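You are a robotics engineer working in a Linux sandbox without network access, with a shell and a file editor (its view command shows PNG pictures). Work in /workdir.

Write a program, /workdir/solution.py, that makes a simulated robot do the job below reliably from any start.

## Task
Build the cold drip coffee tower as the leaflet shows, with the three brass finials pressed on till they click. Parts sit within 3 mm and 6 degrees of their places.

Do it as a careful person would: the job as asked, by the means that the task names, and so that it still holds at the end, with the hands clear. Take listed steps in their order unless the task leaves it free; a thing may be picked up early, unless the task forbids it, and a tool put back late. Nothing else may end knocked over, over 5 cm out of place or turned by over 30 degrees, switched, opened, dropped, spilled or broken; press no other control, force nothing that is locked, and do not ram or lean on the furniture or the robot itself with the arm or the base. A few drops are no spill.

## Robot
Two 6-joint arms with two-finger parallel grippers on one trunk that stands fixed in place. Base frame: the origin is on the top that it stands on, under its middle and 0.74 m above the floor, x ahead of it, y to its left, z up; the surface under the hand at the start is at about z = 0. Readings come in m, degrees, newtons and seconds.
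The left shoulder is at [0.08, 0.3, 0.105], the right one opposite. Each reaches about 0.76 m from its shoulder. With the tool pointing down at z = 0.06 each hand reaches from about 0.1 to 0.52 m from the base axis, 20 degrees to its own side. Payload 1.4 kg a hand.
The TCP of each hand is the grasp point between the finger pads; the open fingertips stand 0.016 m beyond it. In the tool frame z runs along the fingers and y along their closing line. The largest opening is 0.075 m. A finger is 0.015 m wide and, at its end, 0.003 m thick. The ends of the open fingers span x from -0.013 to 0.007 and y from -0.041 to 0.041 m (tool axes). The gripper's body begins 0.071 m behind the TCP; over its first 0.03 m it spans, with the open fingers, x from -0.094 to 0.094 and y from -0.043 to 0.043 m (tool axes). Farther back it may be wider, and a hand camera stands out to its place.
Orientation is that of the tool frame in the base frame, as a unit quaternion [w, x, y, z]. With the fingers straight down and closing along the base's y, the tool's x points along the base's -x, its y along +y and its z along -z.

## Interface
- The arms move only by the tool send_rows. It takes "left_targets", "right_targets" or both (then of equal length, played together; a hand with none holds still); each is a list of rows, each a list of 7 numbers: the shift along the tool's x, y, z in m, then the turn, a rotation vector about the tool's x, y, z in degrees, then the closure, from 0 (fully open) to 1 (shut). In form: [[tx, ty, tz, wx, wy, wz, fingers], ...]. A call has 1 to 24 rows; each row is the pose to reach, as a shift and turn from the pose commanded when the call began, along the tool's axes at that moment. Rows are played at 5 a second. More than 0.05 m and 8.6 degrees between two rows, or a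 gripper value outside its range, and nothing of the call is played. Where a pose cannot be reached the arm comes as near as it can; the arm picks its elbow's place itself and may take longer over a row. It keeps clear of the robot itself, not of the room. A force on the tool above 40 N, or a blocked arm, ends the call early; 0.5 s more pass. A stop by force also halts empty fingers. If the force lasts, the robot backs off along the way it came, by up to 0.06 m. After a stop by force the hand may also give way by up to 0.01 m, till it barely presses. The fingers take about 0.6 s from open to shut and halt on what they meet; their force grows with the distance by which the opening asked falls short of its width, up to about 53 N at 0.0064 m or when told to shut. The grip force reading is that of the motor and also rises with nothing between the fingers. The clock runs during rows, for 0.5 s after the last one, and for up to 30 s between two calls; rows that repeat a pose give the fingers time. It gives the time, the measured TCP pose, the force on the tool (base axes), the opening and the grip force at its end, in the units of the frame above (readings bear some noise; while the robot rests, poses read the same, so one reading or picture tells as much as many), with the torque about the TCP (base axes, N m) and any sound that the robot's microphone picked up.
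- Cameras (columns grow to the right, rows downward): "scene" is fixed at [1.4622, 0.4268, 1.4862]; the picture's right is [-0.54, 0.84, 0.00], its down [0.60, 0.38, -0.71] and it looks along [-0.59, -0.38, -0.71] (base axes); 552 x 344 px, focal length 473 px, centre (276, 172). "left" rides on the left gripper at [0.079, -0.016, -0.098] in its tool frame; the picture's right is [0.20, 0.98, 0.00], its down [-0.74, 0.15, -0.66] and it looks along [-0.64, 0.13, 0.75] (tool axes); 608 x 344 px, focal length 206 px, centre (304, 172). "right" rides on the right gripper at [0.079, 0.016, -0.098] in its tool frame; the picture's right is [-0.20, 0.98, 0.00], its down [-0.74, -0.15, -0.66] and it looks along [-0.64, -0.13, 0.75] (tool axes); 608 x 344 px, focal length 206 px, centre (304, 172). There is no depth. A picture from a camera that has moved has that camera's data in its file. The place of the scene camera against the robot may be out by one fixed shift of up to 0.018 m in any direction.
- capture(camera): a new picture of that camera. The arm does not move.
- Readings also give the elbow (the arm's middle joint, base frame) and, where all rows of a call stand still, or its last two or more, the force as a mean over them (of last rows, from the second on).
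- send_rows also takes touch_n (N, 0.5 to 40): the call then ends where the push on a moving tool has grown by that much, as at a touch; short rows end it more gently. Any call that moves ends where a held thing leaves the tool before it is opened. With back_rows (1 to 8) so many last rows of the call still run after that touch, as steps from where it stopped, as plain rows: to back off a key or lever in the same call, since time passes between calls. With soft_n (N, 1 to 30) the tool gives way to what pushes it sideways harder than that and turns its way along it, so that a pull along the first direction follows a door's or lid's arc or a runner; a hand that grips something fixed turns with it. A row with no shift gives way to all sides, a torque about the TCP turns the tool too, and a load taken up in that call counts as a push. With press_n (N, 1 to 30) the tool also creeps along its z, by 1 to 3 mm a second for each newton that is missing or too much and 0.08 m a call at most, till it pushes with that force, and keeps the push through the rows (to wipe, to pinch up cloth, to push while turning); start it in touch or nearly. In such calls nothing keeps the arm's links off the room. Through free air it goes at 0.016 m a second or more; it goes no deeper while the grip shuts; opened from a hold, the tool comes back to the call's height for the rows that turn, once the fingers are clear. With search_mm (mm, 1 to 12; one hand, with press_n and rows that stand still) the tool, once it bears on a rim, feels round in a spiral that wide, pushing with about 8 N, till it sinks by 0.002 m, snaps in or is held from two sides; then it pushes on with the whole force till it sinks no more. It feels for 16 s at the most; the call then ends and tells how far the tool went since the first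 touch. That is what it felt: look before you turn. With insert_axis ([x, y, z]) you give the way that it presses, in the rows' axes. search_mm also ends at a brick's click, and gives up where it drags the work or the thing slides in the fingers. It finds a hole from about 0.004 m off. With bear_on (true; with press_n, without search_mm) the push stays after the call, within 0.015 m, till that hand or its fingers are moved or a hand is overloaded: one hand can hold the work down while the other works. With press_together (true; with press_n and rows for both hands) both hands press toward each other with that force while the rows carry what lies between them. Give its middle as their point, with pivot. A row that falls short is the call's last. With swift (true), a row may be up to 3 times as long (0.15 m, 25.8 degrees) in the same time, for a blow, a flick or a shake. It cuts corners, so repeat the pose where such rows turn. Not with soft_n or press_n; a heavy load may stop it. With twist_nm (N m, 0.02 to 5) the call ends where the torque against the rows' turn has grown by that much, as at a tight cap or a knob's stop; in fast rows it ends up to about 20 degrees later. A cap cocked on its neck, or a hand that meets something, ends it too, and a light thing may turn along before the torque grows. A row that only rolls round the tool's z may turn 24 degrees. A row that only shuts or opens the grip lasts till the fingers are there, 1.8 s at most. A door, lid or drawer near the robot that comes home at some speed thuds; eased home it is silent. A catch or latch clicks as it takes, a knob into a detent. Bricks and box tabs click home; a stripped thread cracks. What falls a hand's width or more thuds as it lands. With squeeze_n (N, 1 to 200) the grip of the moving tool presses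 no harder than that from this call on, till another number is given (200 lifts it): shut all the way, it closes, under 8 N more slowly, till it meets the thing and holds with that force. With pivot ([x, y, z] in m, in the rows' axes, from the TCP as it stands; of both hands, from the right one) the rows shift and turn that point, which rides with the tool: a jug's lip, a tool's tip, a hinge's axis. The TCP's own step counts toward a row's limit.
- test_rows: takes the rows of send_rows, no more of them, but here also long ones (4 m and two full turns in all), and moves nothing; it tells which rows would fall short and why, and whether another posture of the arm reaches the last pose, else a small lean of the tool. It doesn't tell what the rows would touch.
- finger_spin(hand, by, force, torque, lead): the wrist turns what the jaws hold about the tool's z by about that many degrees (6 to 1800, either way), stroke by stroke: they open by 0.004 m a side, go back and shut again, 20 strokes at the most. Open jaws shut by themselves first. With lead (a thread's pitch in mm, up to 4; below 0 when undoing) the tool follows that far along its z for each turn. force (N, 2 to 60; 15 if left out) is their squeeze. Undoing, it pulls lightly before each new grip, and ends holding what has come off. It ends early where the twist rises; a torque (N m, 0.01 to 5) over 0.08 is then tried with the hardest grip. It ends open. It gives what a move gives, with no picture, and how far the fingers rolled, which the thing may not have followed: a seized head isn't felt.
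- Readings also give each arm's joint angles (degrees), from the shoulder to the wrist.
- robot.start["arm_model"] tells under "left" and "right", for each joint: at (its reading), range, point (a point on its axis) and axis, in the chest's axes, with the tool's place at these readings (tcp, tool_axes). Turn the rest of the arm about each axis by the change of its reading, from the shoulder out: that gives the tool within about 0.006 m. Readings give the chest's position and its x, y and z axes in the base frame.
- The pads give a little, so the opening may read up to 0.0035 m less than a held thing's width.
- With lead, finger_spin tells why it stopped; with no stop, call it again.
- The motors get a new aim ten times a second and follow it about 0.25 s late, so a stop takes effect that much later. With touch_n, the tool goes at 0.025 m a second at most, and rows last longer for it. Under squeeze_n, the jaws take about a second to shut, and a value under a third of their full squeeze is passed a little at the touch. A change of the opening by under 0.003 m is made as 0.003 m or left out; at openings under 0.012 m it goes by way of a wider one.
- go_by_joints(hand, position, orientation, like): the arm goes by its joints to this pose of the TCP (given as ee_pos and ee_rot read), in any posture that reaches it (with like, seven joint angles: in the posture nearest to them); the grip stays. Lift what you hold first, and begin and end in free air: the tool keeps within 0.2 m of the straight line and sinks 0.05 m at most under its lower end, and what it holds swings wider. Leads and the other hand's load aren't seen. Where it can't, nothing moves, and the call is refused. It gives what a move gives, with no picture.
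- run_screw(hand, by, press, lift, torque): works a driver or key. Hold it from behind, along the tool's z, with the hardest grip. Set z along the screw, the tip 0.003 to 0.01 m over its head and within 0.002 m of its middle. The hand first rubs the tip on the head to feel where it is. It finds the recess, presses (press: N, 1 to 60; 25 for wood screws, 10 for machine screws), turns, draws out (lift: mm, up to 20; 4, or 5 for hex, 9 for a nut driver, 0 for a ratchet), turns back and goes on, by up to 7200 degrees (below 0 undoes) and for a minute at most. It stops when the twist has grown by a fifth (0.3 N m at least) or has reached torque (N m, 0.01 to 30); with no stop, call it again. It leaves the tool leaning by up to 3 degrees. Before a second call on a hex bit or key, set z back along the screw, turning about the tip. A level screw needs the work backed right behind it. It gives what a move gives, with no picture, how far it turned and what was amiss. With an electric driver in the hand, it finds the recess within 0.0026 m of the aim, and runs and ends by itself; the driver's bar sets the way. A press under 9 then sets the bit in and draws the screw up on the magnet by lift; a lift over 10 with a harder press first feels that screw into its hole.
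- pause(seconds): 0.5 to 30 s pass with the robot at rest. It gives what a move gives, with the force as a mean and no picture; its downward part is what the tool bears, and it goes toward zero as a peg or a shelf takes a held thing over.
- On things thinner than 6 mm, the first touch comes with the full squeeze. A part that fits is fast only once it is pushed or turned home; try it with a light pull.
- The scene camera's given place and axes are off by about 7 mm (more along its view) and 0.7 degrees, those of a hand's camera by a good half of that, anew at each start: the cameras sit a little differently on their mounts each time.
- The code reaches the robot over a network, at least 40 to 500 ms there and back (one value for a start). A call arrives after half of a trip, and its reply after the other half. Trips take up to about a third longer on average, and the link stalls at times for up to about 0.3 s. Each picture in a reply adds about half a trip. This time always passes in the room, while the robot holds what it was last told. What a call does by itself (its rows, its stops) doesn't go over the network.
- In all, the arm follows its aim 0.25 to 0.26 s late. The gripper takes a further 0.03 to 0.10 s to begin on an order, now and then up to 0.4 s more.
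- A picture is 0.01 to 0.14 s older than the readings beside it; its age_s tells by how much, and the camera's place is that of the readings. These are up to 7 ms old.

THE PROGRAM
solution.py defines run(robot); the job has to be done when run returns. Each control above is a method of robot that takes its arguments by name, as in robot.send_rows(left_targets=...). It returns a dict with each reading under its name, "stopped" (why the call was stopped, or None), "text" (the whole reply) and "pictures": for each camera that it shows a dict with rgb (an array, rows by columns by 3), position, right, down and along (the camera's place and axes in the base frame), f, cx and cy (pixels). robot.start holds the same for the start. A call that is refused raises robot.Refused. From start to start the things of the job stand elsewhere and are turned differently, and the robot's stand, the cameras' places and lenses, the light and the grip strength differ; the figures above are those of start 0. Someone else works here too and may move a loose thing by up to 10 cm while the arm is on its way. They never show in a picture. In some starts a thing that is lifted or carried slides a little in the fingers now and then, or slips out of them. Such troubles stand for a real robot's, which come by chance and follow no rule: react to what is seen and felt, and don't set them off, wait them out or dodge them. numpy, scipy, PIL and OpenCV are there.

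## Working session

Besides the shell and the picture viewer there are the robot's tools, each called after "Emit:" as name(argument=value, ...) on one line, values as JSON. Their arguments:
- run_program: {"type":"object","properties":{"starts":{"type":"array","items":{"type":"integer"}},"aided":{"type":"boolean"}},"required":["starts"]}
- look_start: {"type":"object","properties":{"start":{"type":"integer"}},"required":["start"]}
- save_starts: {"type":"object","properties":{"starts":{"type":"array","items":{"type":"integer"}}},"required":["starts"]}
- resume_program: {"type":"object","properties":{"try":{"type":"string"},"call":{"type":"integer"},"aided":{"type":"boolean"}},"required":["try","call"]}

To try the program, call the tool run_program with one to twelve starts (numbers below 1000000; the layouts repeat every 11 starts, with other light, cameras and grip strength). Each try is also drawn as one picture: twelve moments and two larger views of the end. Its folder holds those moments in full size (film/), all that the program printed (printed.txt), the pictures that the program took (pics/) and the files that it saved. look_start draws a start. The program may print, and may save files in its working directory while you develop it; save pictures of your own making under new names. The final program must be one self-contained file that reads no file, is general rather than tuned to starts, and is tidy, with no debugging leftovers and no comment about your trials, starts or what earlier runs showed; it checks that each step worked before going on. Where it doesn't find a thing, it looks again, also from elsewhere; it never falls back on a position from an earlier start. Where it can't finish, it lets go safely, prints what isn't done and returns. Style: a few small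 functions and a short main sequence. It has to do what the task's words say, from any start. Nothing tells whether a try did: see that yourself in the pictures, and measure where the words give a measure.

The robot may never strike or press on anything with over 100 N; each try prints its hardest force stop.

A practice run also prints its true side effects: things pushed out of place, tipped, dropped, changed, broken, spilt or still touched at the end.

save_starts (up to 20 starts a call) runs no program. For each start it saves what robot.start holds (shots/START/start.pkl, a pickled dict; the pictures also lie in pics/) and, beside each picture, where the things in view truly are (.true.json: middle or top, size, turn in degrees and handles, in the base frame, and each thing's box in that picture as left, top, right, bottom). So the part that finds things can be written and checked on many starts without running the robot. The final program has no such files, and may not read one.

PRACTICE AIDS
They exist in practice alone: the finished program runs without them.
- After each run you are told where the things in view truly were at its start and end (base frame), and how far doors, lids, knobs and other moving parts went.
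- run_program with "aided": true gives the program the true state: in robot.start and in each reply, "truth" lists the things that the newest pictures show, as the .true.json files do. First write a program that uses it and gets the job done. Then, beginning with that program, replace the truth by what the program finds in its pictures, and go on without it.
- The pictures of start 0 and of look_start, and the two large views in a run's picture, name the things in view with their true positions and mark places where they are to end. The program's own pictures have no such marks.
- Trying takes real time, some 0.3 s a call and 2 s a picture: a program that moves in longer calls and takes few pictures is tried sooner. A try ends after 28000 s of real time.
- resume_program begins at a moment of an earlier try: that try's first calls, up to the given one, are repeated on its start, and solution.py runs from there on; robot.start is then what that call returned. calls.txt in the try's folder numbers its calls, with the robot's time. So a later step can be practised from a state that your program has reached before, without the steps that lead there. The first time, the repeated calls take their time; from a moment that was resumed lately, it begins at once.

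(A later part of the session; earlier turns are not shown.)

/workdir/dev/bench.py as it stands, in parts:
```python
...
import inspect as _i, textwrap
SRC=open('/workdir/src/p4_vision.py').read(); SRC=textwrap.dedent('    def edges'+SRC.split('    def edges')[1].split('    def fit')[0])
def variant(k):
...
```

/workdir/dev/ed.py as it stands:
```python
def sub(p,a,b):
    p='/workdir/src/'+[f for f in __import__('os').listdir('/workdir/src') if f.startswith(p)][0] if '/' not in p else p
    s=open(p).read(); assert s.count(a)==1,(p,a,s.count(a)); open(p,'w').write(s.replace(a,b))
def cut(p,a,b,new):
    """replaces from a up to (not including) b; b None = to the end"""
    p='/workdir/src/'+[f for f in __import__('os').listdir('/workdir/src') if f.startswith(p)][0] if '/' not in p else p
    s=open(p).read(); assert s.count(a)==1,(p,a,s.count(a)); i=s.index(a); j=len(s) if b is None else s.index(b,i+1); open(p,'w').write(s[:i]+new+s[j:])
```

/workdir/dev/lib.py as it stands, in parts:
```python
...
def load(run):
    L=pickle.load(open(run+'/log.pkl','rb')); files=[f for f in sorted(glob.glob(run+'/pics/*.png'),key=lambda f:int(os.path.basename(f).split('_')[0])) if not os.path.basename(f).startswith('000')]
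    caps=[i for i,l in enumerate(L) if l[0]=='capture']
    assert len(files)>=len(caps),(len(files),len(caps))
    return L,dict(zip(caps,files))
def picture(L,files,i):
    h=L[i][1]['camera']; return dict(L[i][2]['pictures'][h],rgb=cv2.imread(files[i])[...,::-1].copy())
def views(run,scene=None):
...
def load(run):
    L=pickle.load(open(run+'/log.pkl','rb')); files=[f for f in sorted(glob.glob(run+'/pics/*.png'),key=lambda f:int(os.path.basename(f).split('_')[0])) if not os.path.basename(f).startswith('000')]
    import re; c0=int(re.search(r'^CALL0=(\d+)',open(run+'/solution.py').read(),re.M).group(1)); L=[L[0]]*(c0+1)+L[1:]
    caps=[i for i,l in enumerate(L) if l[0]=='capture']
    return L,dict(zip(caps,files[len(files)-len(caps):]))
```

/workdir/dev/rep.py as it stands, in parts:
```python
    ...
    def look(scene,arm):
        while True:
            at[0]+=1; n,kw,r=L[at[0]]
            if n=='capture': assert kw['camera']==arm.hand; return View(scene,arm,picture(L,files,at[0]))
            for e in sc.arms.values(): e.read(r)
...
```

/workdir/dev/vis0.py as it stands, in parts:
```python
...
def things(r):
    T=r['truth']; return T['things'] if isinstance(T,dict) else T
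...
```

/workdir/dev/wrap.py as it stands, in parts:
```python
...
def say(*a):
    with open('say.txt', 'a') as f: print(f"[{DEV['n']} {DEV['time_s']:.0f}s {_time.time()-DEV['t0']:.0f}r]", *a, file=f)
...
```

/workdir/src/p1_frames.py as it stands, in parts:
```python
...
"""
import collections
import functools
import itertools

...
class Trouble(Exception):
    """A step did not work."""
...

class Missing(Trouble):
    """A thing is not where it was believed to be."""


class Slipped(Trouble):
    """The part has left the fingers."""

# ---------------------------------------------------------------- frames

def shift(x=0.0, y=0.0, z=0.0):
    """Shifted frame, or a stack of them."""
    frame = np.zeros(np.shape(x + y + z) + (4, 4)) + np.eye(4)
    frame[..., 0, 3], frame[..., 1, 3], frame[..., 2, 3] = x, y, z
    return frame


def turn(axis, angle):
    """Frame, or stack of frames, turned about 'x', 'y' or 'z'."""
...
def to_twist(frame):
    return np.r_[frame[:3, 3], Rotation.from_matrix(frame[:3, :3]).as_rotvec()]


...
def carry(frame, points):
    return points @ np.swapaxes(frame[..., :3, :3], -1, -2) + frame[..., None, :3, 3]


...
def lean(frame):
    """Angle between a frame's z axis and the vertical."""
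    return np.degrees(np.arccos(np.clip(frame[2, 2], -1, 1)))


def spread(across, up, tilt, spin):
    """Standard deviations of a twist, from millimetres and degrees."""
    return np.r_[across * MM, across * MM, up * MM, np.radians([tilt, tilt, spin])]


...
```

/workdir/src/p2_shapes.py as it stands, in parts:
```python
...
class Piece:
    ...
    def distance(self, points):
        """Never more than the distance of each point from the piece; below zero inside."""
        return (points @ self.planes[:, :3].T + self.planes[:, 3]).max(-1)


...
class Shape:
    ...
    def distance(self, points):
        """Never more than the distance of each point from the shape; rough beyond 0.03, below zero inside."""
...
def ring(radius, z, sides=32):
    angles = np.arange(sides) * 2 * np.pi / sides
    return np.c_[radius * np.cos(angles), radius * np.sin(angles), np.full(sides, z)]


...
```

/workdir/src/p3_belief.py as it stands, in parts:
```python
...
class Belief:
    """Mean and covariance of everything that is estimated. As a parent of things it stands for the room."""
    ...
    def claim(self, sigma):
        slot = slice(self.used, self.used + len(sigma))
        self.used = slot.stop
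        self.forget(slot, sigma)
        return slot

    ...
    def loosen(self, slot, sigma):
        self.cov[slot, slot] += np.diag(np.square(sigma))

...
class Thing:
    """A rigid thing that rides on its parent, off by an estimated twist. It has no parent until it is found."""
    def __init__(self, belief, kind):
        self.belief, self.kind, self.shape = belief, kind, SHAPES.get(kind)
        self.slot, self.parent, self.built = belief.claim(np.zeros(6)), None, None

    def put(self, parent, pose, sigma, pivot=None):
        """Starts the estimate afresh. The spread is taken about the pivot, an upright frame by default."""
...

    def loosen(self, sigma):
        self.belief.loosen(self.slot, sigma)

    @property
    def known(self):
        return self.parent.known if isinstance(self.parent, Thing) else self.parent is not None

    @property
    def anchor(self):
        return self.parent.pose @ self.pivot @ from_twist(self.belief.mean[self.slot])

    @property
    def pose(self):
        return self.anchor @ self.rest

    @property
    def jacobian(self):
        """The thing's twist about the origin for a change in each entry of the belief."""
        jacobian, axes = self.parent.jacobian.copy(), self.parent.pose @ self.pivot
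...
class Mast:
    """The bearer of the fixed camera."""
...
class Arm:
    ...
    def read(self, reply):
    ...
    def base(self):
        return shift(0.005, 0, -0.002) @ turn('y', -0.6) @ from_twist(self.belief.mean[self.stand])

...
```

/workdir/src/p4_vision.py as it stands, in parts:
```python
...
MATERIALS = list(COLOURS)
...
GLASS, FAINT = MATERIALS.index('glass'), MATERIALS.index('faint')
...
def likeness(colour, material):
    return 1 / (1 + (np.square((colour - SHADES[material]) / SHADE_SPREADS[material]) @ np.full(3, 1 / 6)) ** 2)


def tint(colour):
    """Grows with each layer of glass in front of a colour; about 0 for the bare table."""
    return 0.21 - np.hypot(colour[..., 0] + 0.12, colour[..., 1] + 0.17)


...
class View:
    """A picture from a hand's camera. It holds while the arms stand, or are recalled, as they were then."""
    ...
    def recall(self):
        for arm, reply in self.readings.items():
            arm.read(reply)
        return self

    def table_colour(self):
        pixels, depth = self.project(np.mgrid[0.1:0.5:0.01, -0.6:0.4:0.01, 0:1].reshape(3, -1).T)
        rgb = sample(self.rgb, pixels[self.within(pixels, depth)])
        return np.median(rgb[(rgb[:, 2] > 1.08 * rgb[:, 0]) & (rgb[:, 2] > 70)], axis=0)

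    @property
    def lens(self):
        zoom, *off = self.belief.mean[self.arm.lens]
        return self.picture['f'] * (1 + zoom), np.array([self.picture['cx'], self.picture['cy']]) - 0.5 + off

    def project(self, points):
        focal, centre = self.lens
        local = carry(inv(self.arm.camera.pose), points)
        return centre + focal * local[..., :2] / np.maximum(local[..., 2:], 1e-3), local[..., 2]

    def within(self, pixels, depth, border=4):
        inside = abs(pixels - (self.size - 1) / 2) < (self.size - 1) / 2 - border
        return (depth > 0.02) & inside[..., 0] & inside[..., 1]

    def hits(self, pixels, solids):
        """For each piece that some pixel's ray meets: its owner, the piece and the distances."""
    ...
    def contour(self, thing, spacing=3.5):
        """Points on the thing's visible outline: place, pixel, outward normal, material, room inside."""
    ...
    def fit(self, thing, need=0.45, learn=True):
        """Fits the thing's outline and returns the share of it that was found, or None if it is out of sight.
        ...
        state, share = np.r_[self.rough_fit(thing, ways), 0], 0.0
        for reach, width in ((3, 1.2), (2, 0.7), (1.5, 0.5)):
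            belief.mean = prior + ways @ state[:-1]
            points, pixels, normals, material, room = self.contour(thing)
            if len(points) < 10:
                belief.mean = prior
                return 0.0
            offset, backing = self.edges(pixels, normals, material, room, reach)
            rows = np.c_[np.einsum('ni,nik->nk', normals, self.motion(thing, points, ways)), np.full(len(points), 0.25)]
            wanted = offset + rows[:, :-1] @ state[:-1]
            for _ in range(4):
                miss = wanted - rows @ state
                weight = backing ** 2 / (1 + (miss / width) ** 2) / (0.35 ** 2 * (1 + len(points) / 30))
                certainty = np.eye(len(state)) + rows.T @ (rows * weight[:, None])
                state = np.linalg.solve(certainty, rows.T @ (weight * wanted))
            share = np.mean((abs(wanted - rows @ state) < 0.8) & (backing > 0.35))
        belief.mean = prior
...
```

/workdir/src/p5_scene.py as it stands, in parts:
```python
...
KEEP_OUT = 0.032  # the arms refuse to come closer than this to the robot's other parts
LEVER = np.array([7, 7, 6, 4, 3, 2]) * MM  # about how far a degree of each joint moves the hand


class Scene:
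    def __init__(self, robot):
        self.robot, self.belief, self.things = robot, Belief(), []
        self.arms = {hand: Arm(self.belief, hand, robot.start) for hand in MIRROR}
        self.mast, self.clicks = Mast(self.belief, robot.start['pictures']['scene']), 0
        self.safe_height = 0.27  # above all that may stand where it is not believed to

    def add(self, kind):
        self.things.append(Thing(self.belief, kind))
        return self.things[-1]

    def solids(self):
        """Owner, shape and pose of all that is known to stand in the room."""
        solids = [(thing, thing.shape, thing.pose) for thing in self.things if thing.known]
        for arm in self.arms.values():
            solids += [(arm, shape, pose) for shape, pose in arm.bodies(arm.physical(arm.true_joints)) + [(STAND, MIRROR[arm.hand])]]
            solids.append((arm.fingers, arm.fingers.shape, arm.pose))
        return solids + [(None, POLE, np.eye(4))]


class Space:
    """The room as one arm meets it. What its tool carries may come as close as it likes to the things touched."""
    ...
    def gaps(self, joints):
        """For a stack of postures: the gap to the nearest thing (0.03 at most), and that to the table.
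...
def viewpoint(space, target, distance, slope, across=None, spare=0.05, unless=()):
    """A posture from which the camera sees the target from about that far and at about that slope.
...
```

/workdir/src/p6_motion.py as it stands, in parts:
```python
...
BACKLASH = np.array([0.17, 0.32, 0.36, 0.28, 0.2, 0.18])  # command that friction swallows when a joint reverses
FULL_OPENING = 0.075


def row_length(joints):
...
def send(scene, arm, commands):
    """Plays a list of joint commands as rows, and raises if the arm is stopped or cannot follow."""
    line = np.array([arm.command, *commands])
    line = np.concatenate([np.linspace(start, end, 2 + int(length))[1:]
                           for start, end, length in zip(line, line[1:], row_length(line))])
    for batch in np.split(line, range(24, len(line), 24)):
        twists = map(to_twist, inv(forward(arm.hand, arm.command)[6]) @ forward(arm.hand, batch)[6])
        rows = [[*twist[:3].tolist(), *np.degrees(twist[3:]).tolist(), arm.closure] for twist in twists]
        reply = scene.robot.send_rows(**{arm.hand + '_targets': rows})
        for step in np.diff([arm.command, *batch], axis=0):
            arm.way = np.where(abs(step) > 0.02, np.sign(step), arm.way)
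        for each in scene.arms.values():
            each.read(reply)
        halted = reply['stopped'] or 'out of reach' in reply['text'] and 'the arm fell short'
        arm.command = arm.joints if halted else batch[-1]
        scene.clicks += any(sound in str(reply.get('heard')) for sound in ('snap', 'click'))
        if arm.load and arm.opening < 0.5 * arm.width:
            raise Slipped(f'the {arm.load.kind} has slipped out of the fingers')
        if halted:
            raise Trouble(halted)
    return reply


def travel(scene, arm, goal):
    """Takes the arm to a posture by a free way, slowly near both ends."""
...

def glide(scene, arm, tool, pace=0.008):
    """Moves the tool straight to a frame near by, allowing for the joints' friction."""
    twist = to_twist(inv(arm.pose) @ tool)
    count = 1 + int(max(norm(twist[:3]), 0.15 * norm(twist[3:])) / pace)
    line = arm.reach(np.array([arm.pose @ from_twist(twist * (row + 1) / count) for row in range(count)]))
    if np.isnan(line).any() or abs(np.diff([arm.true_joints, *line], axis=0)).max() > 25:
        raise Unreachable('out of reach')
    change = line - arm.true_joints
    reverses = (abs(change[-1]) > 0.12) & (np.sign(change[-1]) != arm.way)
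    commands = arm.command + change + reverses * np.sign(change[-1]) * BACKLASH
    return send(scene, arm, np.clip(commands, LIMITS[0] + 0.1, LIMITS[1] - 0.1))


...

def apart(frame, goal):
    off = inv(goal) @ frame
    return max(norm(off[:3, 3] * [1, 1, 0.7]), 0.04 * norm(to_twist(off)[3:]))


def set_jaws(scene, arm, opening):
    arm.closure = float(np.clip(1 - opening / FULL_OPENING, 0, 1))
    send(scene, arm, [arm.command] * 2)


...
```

```bash
cd /workdir; python3 - <<'E'
exec(open('dev/ed.py').read())
# ---- p1
cut('p1','class Missing(','# ---------------------------------------------------------------- frames','')
sub('p1','import collections\n','import collections\nimport contextlib\n')
sub('p1','''def spread(''','''def apart(frame, goal):
    """One length for how far a frame is shifted and turned from another."""
    off = inv(goal) @ frame
    return max(norm(off[:3, 3] * [1, 1, 0.7]), 0.04 * norm(to_twist(off)[3:]))


def spread(''')
cut('p6','def apart(','def set_jaws(','')
# ---- p3
sub('p3','''        self.slot, self.parent, self.built = belief.claim(np.zeros(6)), None, None
''','''        self.slot, self.parent, self.built = belief.claim(np.zeros(6)), None, None
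        self.hints = []  # poses that it has had before it was taken or lost
''')
sub('p3','''    def loosen(self, sigma):
        self.belief.loosen(self.slot, sigma)

    @property
    def known(self):
        return self.parent.known if isinstance(self.parent, Thing) else self.parent is not None
''','''    def loosen(self, sigma):
        self.belief.loosen(self.slot, sigma)

    def loosen_along(self, step):
        step = np.r_[step @ (self.parent.pose @ self.pivot)[:3, :3], 0, 0, 0]
        self.belief.cov[self.slot, self.slot] += np.outer(step, step)

    def lose(self):
        self.hints, self.parent = [self.pose] + self.hints[-1:], None

    @property
    def root(self):
        return self.parent.root if isinstance(self.parent, Thing) else self

    @property
    def known(self):
        return self.root.parent is not None
''')
sub('p3','''    @property
    def jacobian(self):
        """The thing's twist''','''    @property
    def middle(self):
        return carry(self.pose, self.shape.middle[None])[0]

    @property
    def jacobian(self):
        """The thing's twist''')
# ---- p4
sub('p4','np.full(len(points), 0.25)','np.full(len(points), 0.6)')
open('src/p4_vision.py','w').write(open('/tmp/src_bak4/p4_vision.py').read().replace('np.full(len(points), 0.25)','np.full(len(points), 0.6)').rstrip('\n')+'''

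    def follow(self, thing):
        """Fits a thing like fit(); where that goes badly, tries whether it has slid or been nudged."""
        share, before = self.fit(thing, learn=False), self.belief.cov.copy()
        if share is not None and share < 0.55:
            thing.loosen(spread(6, 6, 7, 3) if thing is self.arm.load else spread(7, 0, 0, 4))
            if (self.fit(thing, learn=False) or 0) < max(0.55, share + 0.2):
                self.belief.cov = before
        return self.fit(thing)


''')
# ---- p5
cut('p5','class Scene:','    def solids(','''# What stands on the table, in groups that are sought together; and what stands in the rack, and where.
INVENTORY = [['base', 'shelf', 'shelf'], ['rack', 'leaflet'], ['drip dish', 'funnel', 'filter', 'spreader', 'lid'],
             ['carafe', 'coffee cylinder', 'globe']]
STOCK = [(kind, shift(x, y, z)) for kind, y, z in (('dark post', 0, 0.022), ('pale post', 0.05, 0.008), ('finial', -0.05, 0.022))
         for x in (-0.026, 0.024, 0.074)] + [('needle', shift(-0.074, 0, 0.004))]


class Scene:
    def __init__(self, robot):
        self.robot, self.belief, self.clicks, self.site = robot, Belief(), 0, None
        self.arms = {hand: Arm(self.belief, hand, robot.start) for hand in MIRROR}
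        self.mast = Mast(self.belief, robot.start['pictures']['scene'])
        self.safe_height = 0.27  # above all that may stand where it is not believed to
        self.things = [Thing(self.belief, kind) for kinds in INVENTORY for kind in kinds]
        rack, = self.every('rack')
        rack.put(self.belief, np.eye(4), np.zeros(6))
        for kind, offset in STOCK:
            self.things.append(Thing(self.belief, kind))
            self.things[-1].put(rack, offset, spread(1.5, 1, 1, 0))
        rack.parent = None

    def every(self, *kinds):
        return [thing for thing in self.things if thing.kind in kinds]

    def gap(self, thing, poses):
        """How far a thing would keep from all others in a pose, or in each of a stack of them."""
        return np.min([other.shape.distance(carry(inv(other.pose) @ poses, thing.shape.dots)).min(-1)
                       for other in self.things if other.known and other is not thing], axis=0)

''')
sub('p5','''LEVER = np.array([7, 7, 6, 4, 3, 2]) * MM  # about how far a degree of each joint moves the hand


''','''LEVER = np.array([7, 7, 6, 4, 3, 2]) * MM  # about how far a degree of each joint moves the hand
''')
# ---- p6
sub('p6','''        if arm.load and arm.opening < 0.5 * arm.width:
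            raise Slipped(f'the {arm.load.kind} has slipped out of the fingers')
''','''        if arm.load and arm.opening < 0.5 * arm.width:
            arm.load.lose()
            arm.load, halted = None, 'the part has slipped out of the fingers'
''')
sub('p6','''def glide(''','''def park(scene, arm):
    """Folds the arm up high, turned to where it is clear of things."""
    postures = PARKED[arm.hand] + np.outer([0, -25, 25, -50, 50], np.eye(6)[0])
    travel(scene, arm, postures[Space(scene, arm).gaps(postures)[0].argmax()])


def glide(''')
sub('p6','''FULL_OPENING = 0.075
''','''FULL_OPENING = 0.075
PARKED = {'right': np.array([-20, -25, 65, 80, 90, 0]), 'left': np.array([30, -25, 65, 75, 90, 0])}
''')
E
cat > src/p7_finding.py <<'E'
# ---------------------------------------------------------------- finding

SYMMETRY = {'base': 120, 'shelf': 120, 'rack': 360, 'leaflet': 360}  # all others are round
TABLE = (-0.2, -0.85), (0.58, 0.3)
SPOTS = {'right': [(0.28, -0.28, 0), (0.3, -0.45, 0), (0.22, -0.62, 0), (0.05, -0.55, 0), (-0.05, -0.6, 0.12),
                   (0.18, -0.35, 0), (0.36, -0.1, 0), (0.2, -0.05, 0), (0, -0.17, 0)],
         'left': [(0.36, 0.1, 0), (0.3, -0.1, 0), (0.14, 0.08, 0)]}


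def spins(kind):
    return turn('z', np.arange(0, 360, SYMMETRY.get(kind, 15)))


@functools.lru_cache(maxsize=None)
def rests(kind):
    """The frames in which a thing stays put on a level top, the most upright first."""
    if kind in SYMMETRY:
        return [np.eye(4)]
    shape, found = SHAPES[kind], []
    hull = ConvexHull(shape.corners[:, ::2])
    for (x, z, offset), ends in zip(hull.equations, hull.points[hull.simplices]):
        rest = shift(z=-offset) @ turn('y', np.degrees(np.arctan2(x, -z)))
        (along, _, height), feet = carry(rest, shape.middle[None])[0], ends @ rest[0, ::2]
        if x > -1e-6 and abs(along - feet.mean()) < np.ptp(feet) / 2 + 0.003 and np.ptp(feet) > 0.3 * height:
            found.append(shift(-along) @ rest)
    return sorted(found, key=lean)


@functools.lru_cache(maxsize=None)
def sketch(kind, rest):
    """Points on a resting thing and on the top round it, their materials, and which of them are on the thing."""
    points, materials, frame = [], [], rests(kind)[rest]
    for name, offset, count in [(kind, frame, 50)] + [(name, offset, 4) for name, offset in STOCK if kind == 'rack']:
        shape = SHAPES[name]
        nearest = [shape.pieces[number].material
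                   for number in np.argmin([piece.distance(shape.dots) for piece in shape.pieces], axis=0)]
        chosen = RANDOM.choice(np.flatnonzero(np.array(nearest) != 'faint'), count)
        points += [*carry(offset, shape.dots[chosen] * 0.9 + shape.middle * 0.1)]
        materials += [MATERIALS.index(nearest[number]) for number in chosen]
    if kind == 'leaflet':
        face = SHAPES[kind].pieces[0]
        around = face.middle + 1.15 * (np.linspace(*face.ends, 5).reshape(-1, 3) - face.middle)
        around = around[abs((around - face.middle) / (face.corners.max(0) - face.middle)).max(1) > 1.1]
    else:
        sides, around = ConvexHull(carry(frame, SHAPES[kind].corners)[:, :2]).equations, ring(1, 0, 24)
        around *= ((0.012 - sides[:, 2]) / np.maximum(around[:, :2] @ sides[:, :2].T, 1e-6)).min(1)[:, None]
    materials += [np.bincount(materials).argmax()] * len(around)
    return np.r_[points, around], np.array(materials), np.arange(len(materials)) < len(points)


def heat(view, places, level):
    """For each resting thing and each of its places: the likeness summed on it and round it, and the points counted.

    What is known to stand higher than the level is left out.
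    """
    grid = np.mgrid[4:view.size[0]:8, 4:view.size[1]:8].T
    solids = [solid for solid in view.scene.solids() if carry(solid[2], solid[1].corners)[:, 2].max() > level + 0.003]
    covered = np.any([np.isfinite(depth) for _, _, depth in view.hits(grid.reshape(-1, 2), solids)], axis=0)
    covered = cv2.dilate(covered.reshape(grid.shape[:2]).astype(np.uint8), np.ones((2, 2))) > 0
    maps, not_table = np.zeros((len(MATERIALS), *view.size[::-1])), 1 - likeness(view.colour, FAINT) ** 2
    for material in {material for resting in places for material in sketch(*resting)[1]}:
        maps[material] = likeness(view.colour, material) * not_table
    maps[GLASS] = np.clip(tint(view.colour) / 0.07, 0, 1)
    for resting, frames in places.items():
        points, materials, inside = sketch(*resting)
        sums, near = np.zeros((len(frames), 2, 2)), view.within(*view.project(frames[:, :3, 3]), border=-40)
        shares = np.c_[inside / inside.sum(), ~inside / (~inside).sum()]
        for some in np.array_split(np.flatnonzero(near), 1 + near.sum() // 1000):
            pixels, depth = view.project(carry(frames[some], points))
            column, row = np.moveaxis(np.clip(pixels, 0, view.size - 1).astype(int), -1, 0)
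            weight = (view.within(pixels, depth) & ~covered[row // 8, column // 8]) / (1 + (depth / view.arm.RANGE) ** 4)
            sums[some] = np.stack([(maps[materials, row, column] * weight) @ shares, weight @ shares], axis=1)
        yield sums


def guesses(views, restings, low, high, level=0.0):
    """For each kind of thing and way of resting: the few poses within a level rectangle that look most like it."""
    places = {}
    for kind, rest in restings:
        step, lying = 0.003 + 0.07 * SHAPES[kind].radius, 1 < lean(rests(kind)[rest]) < 179
        x, y, angle = np.mgrid[low[0]:high[0]:step * (1 + 0.3 * lying), low[1]:high[1]:step * (1 + 0.3 * lying),
                               0:360 if lying else SYMMETRY.get(kind, 1):15].reshape(3, -1)
        places[kind, rest] = shift(x, y, level) @ turn('z', angle)
    totals = [0] * len(places)
    for view in views:
        totals = [total + sums for total, sums in zip(totals, heat(view.recall(), places, level))]
    found = []
    for ((kind, rest), frames), sums in zip(places.items(), totals):
        score = (sums[:, 0] / (sums[:, 1] + [0.25, 0.05])) @ [1, -1]
        for _ in range(4):
            best = frames[score.argmax()]
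            if score.max() > 0.12:
                found.append((kind, best @ rests(kind)[rest]))
            score[norm(frames[:, :2, 3] - best[:2, 3], axis=1) < 0.6 * SHAPES[kind].radius] = 0
    return found


def weigh(scene, views, thing, pose, leaning):
    """Puts a thing near a pose and fits it to all views; returns the share of its outline that they bear out."""
    rough = thing.kind in SYMMETRY or lean(pose) > 20
    thing.put(scene.belief, pose, spread(5 + 4 * rough, 6 * leaning, 7 * leaning, 6 * rough),
              shift(*carry(pose, thing.shape.middle[None])[0]))
    lengths = np.array([len(view.recall().contour(thing)[0]) for view in views])
    best = np.argsort(-lengths)[:4]
    shares = [views[number].recall().fit(thing, need=0.4) or 0 for number in best]
    return shares @ lengths[best] / (lengths[best].sum() + 10) - 0.08 * leaning


def find(scene, views, things, candidates, leanings=(False,)):
    """Gives things those of the candidate poses that fit best; things that are not found stay without a parent."""
    belief, trials = scene.belief, []
    for (kind, pose), leaning in itertools.product(candidates, leanings):
        thing, before = next(thing for thing in things if thing.kind == kind), (belief.mean.copy(), belief.cov.copy())
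        trials.append((weigh(scene, views, thing, pose, leaning), kind, thing.pose, leaning))
        thing.parent, (belief.mean, belief.cov) = None, before
    say('find', ' '.join(f'{kind[:4]}:{share:.2f}@{pose[0,3]:.3f},{pose[1,3]:.3f},{pose[2,3]:.3f} L{lean(pose):.0f}{"*" * leaning}' for share, kind, pose, leaning in sorted(trials, key=lambda trial: -trial[0])[:8]))
    for share, kind, pose, leaning in sorted(trials, key=lambda trial: -trial[0]):
        thing = next((thing for thing in things if thing.kind == kind and not thing.parent), None)
        core = carry(pose, np.linspace([0, 0, 0.005], [0, 0, SHAPES[kind].high[2] - 0.005], 9))
        taken = any(other.shape.distance(carry(inv(other.pose), core)).min() < 0.003 for other in scene.things
                    if other.known and (other.kind == kind or not other.built and other.kind != 'rack'))
        if thing and share > 0.42 and not taken:
            weigh(scene, views, thing, pose, leaning)
    refit(views, things)


def find_upright(scene, views, things):
    restings = sorted({(thing.kind, 0) for thing in things})
    find(scene, views, things, guesses(views, restings, *TABLE))


def find_fallen(scene, views, thing, low, high):
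    """Seeks a thing within a rectangle, resting any way on the table or on something flat, or leaning on it."""
    restings = [(thing.kind, rest) for rest in range(len(rests(thing.kind)))]
    candidates = [(thing.kind, pose) for pose in thing.hints] + guesses(views, restings, low, high)
    for flat in scene.every('base', 'shelf', 'rack'):
        if flat.known:
            corners = carry(flat.pose, flat.shape.corners)
            start, end = np.maximum(low, corners.min(0)[:2]), np.minimum(high, corners.max(0)[:2])
            if (start < end).all():
                candidates += guesses(views, restings, start, end, corners[:, 2].max())
    find(scene, views, [thing], candidates, (False, True))


def refit(views, things):
    for view, thing in itertools.product(views, things):
        if thing.known:
            view.recall().fit(thing, need=0.6)


def look_at(scene, arm, spots, distance, slope):
    """A picture of each spot that the arm can get a view of; spots above the table are seen more from the side."""
    views = []
    for spot in np.array(spots, float):
        with contextlib.suppress(Unreachable):
            travel(scene, arm, viewpoint(Space(scene, arm), spot, distance, slope - 200 * spot[2]))
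            views.append(look(scene, arm))
    return views


def sweep(scene, slope):
    """Pictures of the whole table from above."""
    views = []
    for hand, spots in SPOTS.items():
        views += look_at(scene, scene.arms[hand], spots, 0.4, slope)
        park(scene, scene.arms[hand])
    return views


def survey(scene):
    """Finds everything on the table, the large and plain things first, and looks again for what is missing."""
    (base,), (leaflet,), views = scene.every('base'), scene.every('leaflet'), []
    find_upright(scene, [View(scene, scene.mast, scene.robot.start['pictures']['scene'])], [leaflet])
    if leaflet.known:
        leaflet.put(scene.belief, leaflet.pose, spread(15, 0, 0, 4))
    for slope in (70, 58, 80):
        views += sweep(scene, slope)
        refit(views, [leaflet])
        for kinds, afresh in itertools.product(INVENTORY, (True, False)):
            group = scene.every(*kinds)
            if not all(thing.known for thing in group):
                wanted = [thing for thing in group if afresh and thing is not leaflet or not thing.known]
                for thing in wanted:
                    thing.parent = None
                find_upright(scene, views, wanted)
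        say('survey', [thing.kind for thing in scene.things if not thing.known])
        if all(thing.known for thing in scene.things):
            break
    base.built, scene.safe_height = 'base', 0.115
    set_jaws(scene, scene.arms['left'], 0.012)


def relocate(scene, thing):
    """Finds a lost thing again: first round about where it was last, then anywhere on the table."""
    views = []
    if thing.hints:
        spot = carry(thing.hints[0], thing.shape.middle[None])[0] * [1, 1, 0]
        views = look_at(scene, scene.arms['right'], [spot, *spot + ring(0.1, 0, 4)], 0.33, 65)
        find_fallen(scene, views, thing, spot[:2] - 0.2, spot[:2] + 0.2)
    if not thing.known:
        find_fallen(scene, views + sweep(scene, RANDOM.uniform(55, 80)), thing, *TABLE)
    if not thing.known:
        raise Trouble(f'the {thing.kind} is not to be found')
    if thing.kind == 'base' and thing.hints:
        thing.rest = thing.rest @ min(spins('base'), key=lambda spin: -np.trace(inv(thing.hints[0]) @ thing.pose @ spin))


E
cat > /tmp/q.py <<'E'
exec(open('/workdir/dev/lib.py').read())
for k in GRIPS: print(k,[(round(lean(r)),(r[:3,3]*1000).round(1).tolist()) for r in rests(k)])
E
python3 /tmp/q.py
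```

```text
base [(0, [0.0, 0.0, 0.0])]
drip dish [(0, [0.0, 0.0, 0.0]), (90, [-8.0, 0.0, 40.5]), (180, [0.0, 0.0, 16.0])]
carafe [(0, [0.0, 0.0, 0.0]), (90, [-44.0, 0.0, 35.0]), (110, [-41.4, 0.0, 51.6]), (180, [0.0, 0.0, 88.0])]
funnel [(0, [0.0, 0.0, 0.0]), (90, [-12.0, 0.0, 26.0]), (180, [0.0, 0.0, 24.0])]
pale post [(90, [-82.5, 0.0, 9.0])]
shelf [(0, [0.0, 0.0, 0.0])]
coffee cylinder [(0, [0.0, 0.0, 0.0]), (90, [-47.5, 0.0, 28.0]), (180, [0.0, 0.0, 95.0])]
filter [(0, [0.0, 0.0, 0.0]), (108, [-29.5, 0.0, 24.7]), (180, [0.0, 0.0, 62.0])]
spreader [(0, [0.0, 0.0, 0.0]), (90, [-9.5, 0.0, 28.0]), (180, [0.0, 0.0, 19.0])]
dark post [(90, [-68.5, 0.0, 9.0])]
finial [(0, [0.0, 0.0, 0.0]), (87, [-13.6, 0.0, 9.7]), (105, [-13.1, 0.0, 14.9]), (134, [-9.7, 0.0, 22.1])]
globe [(0, [0.0, 0.0, 0.0]), (60, [-42.6, 0.0, 17.0]), (79, [-48.1, 0.0, 31.9]), (108, [-46.6, 0.0, 56.0]), (180, [0.0, 0.0, 98.0])]
lid [(0, [0.0, 0.0, 0.0]), (90, [-8.5, 0.0, 27.0]), (180, [0.0, 0.0, 17.0])]
needle [(86, [-60.9, 0.0, 2.4])]
```

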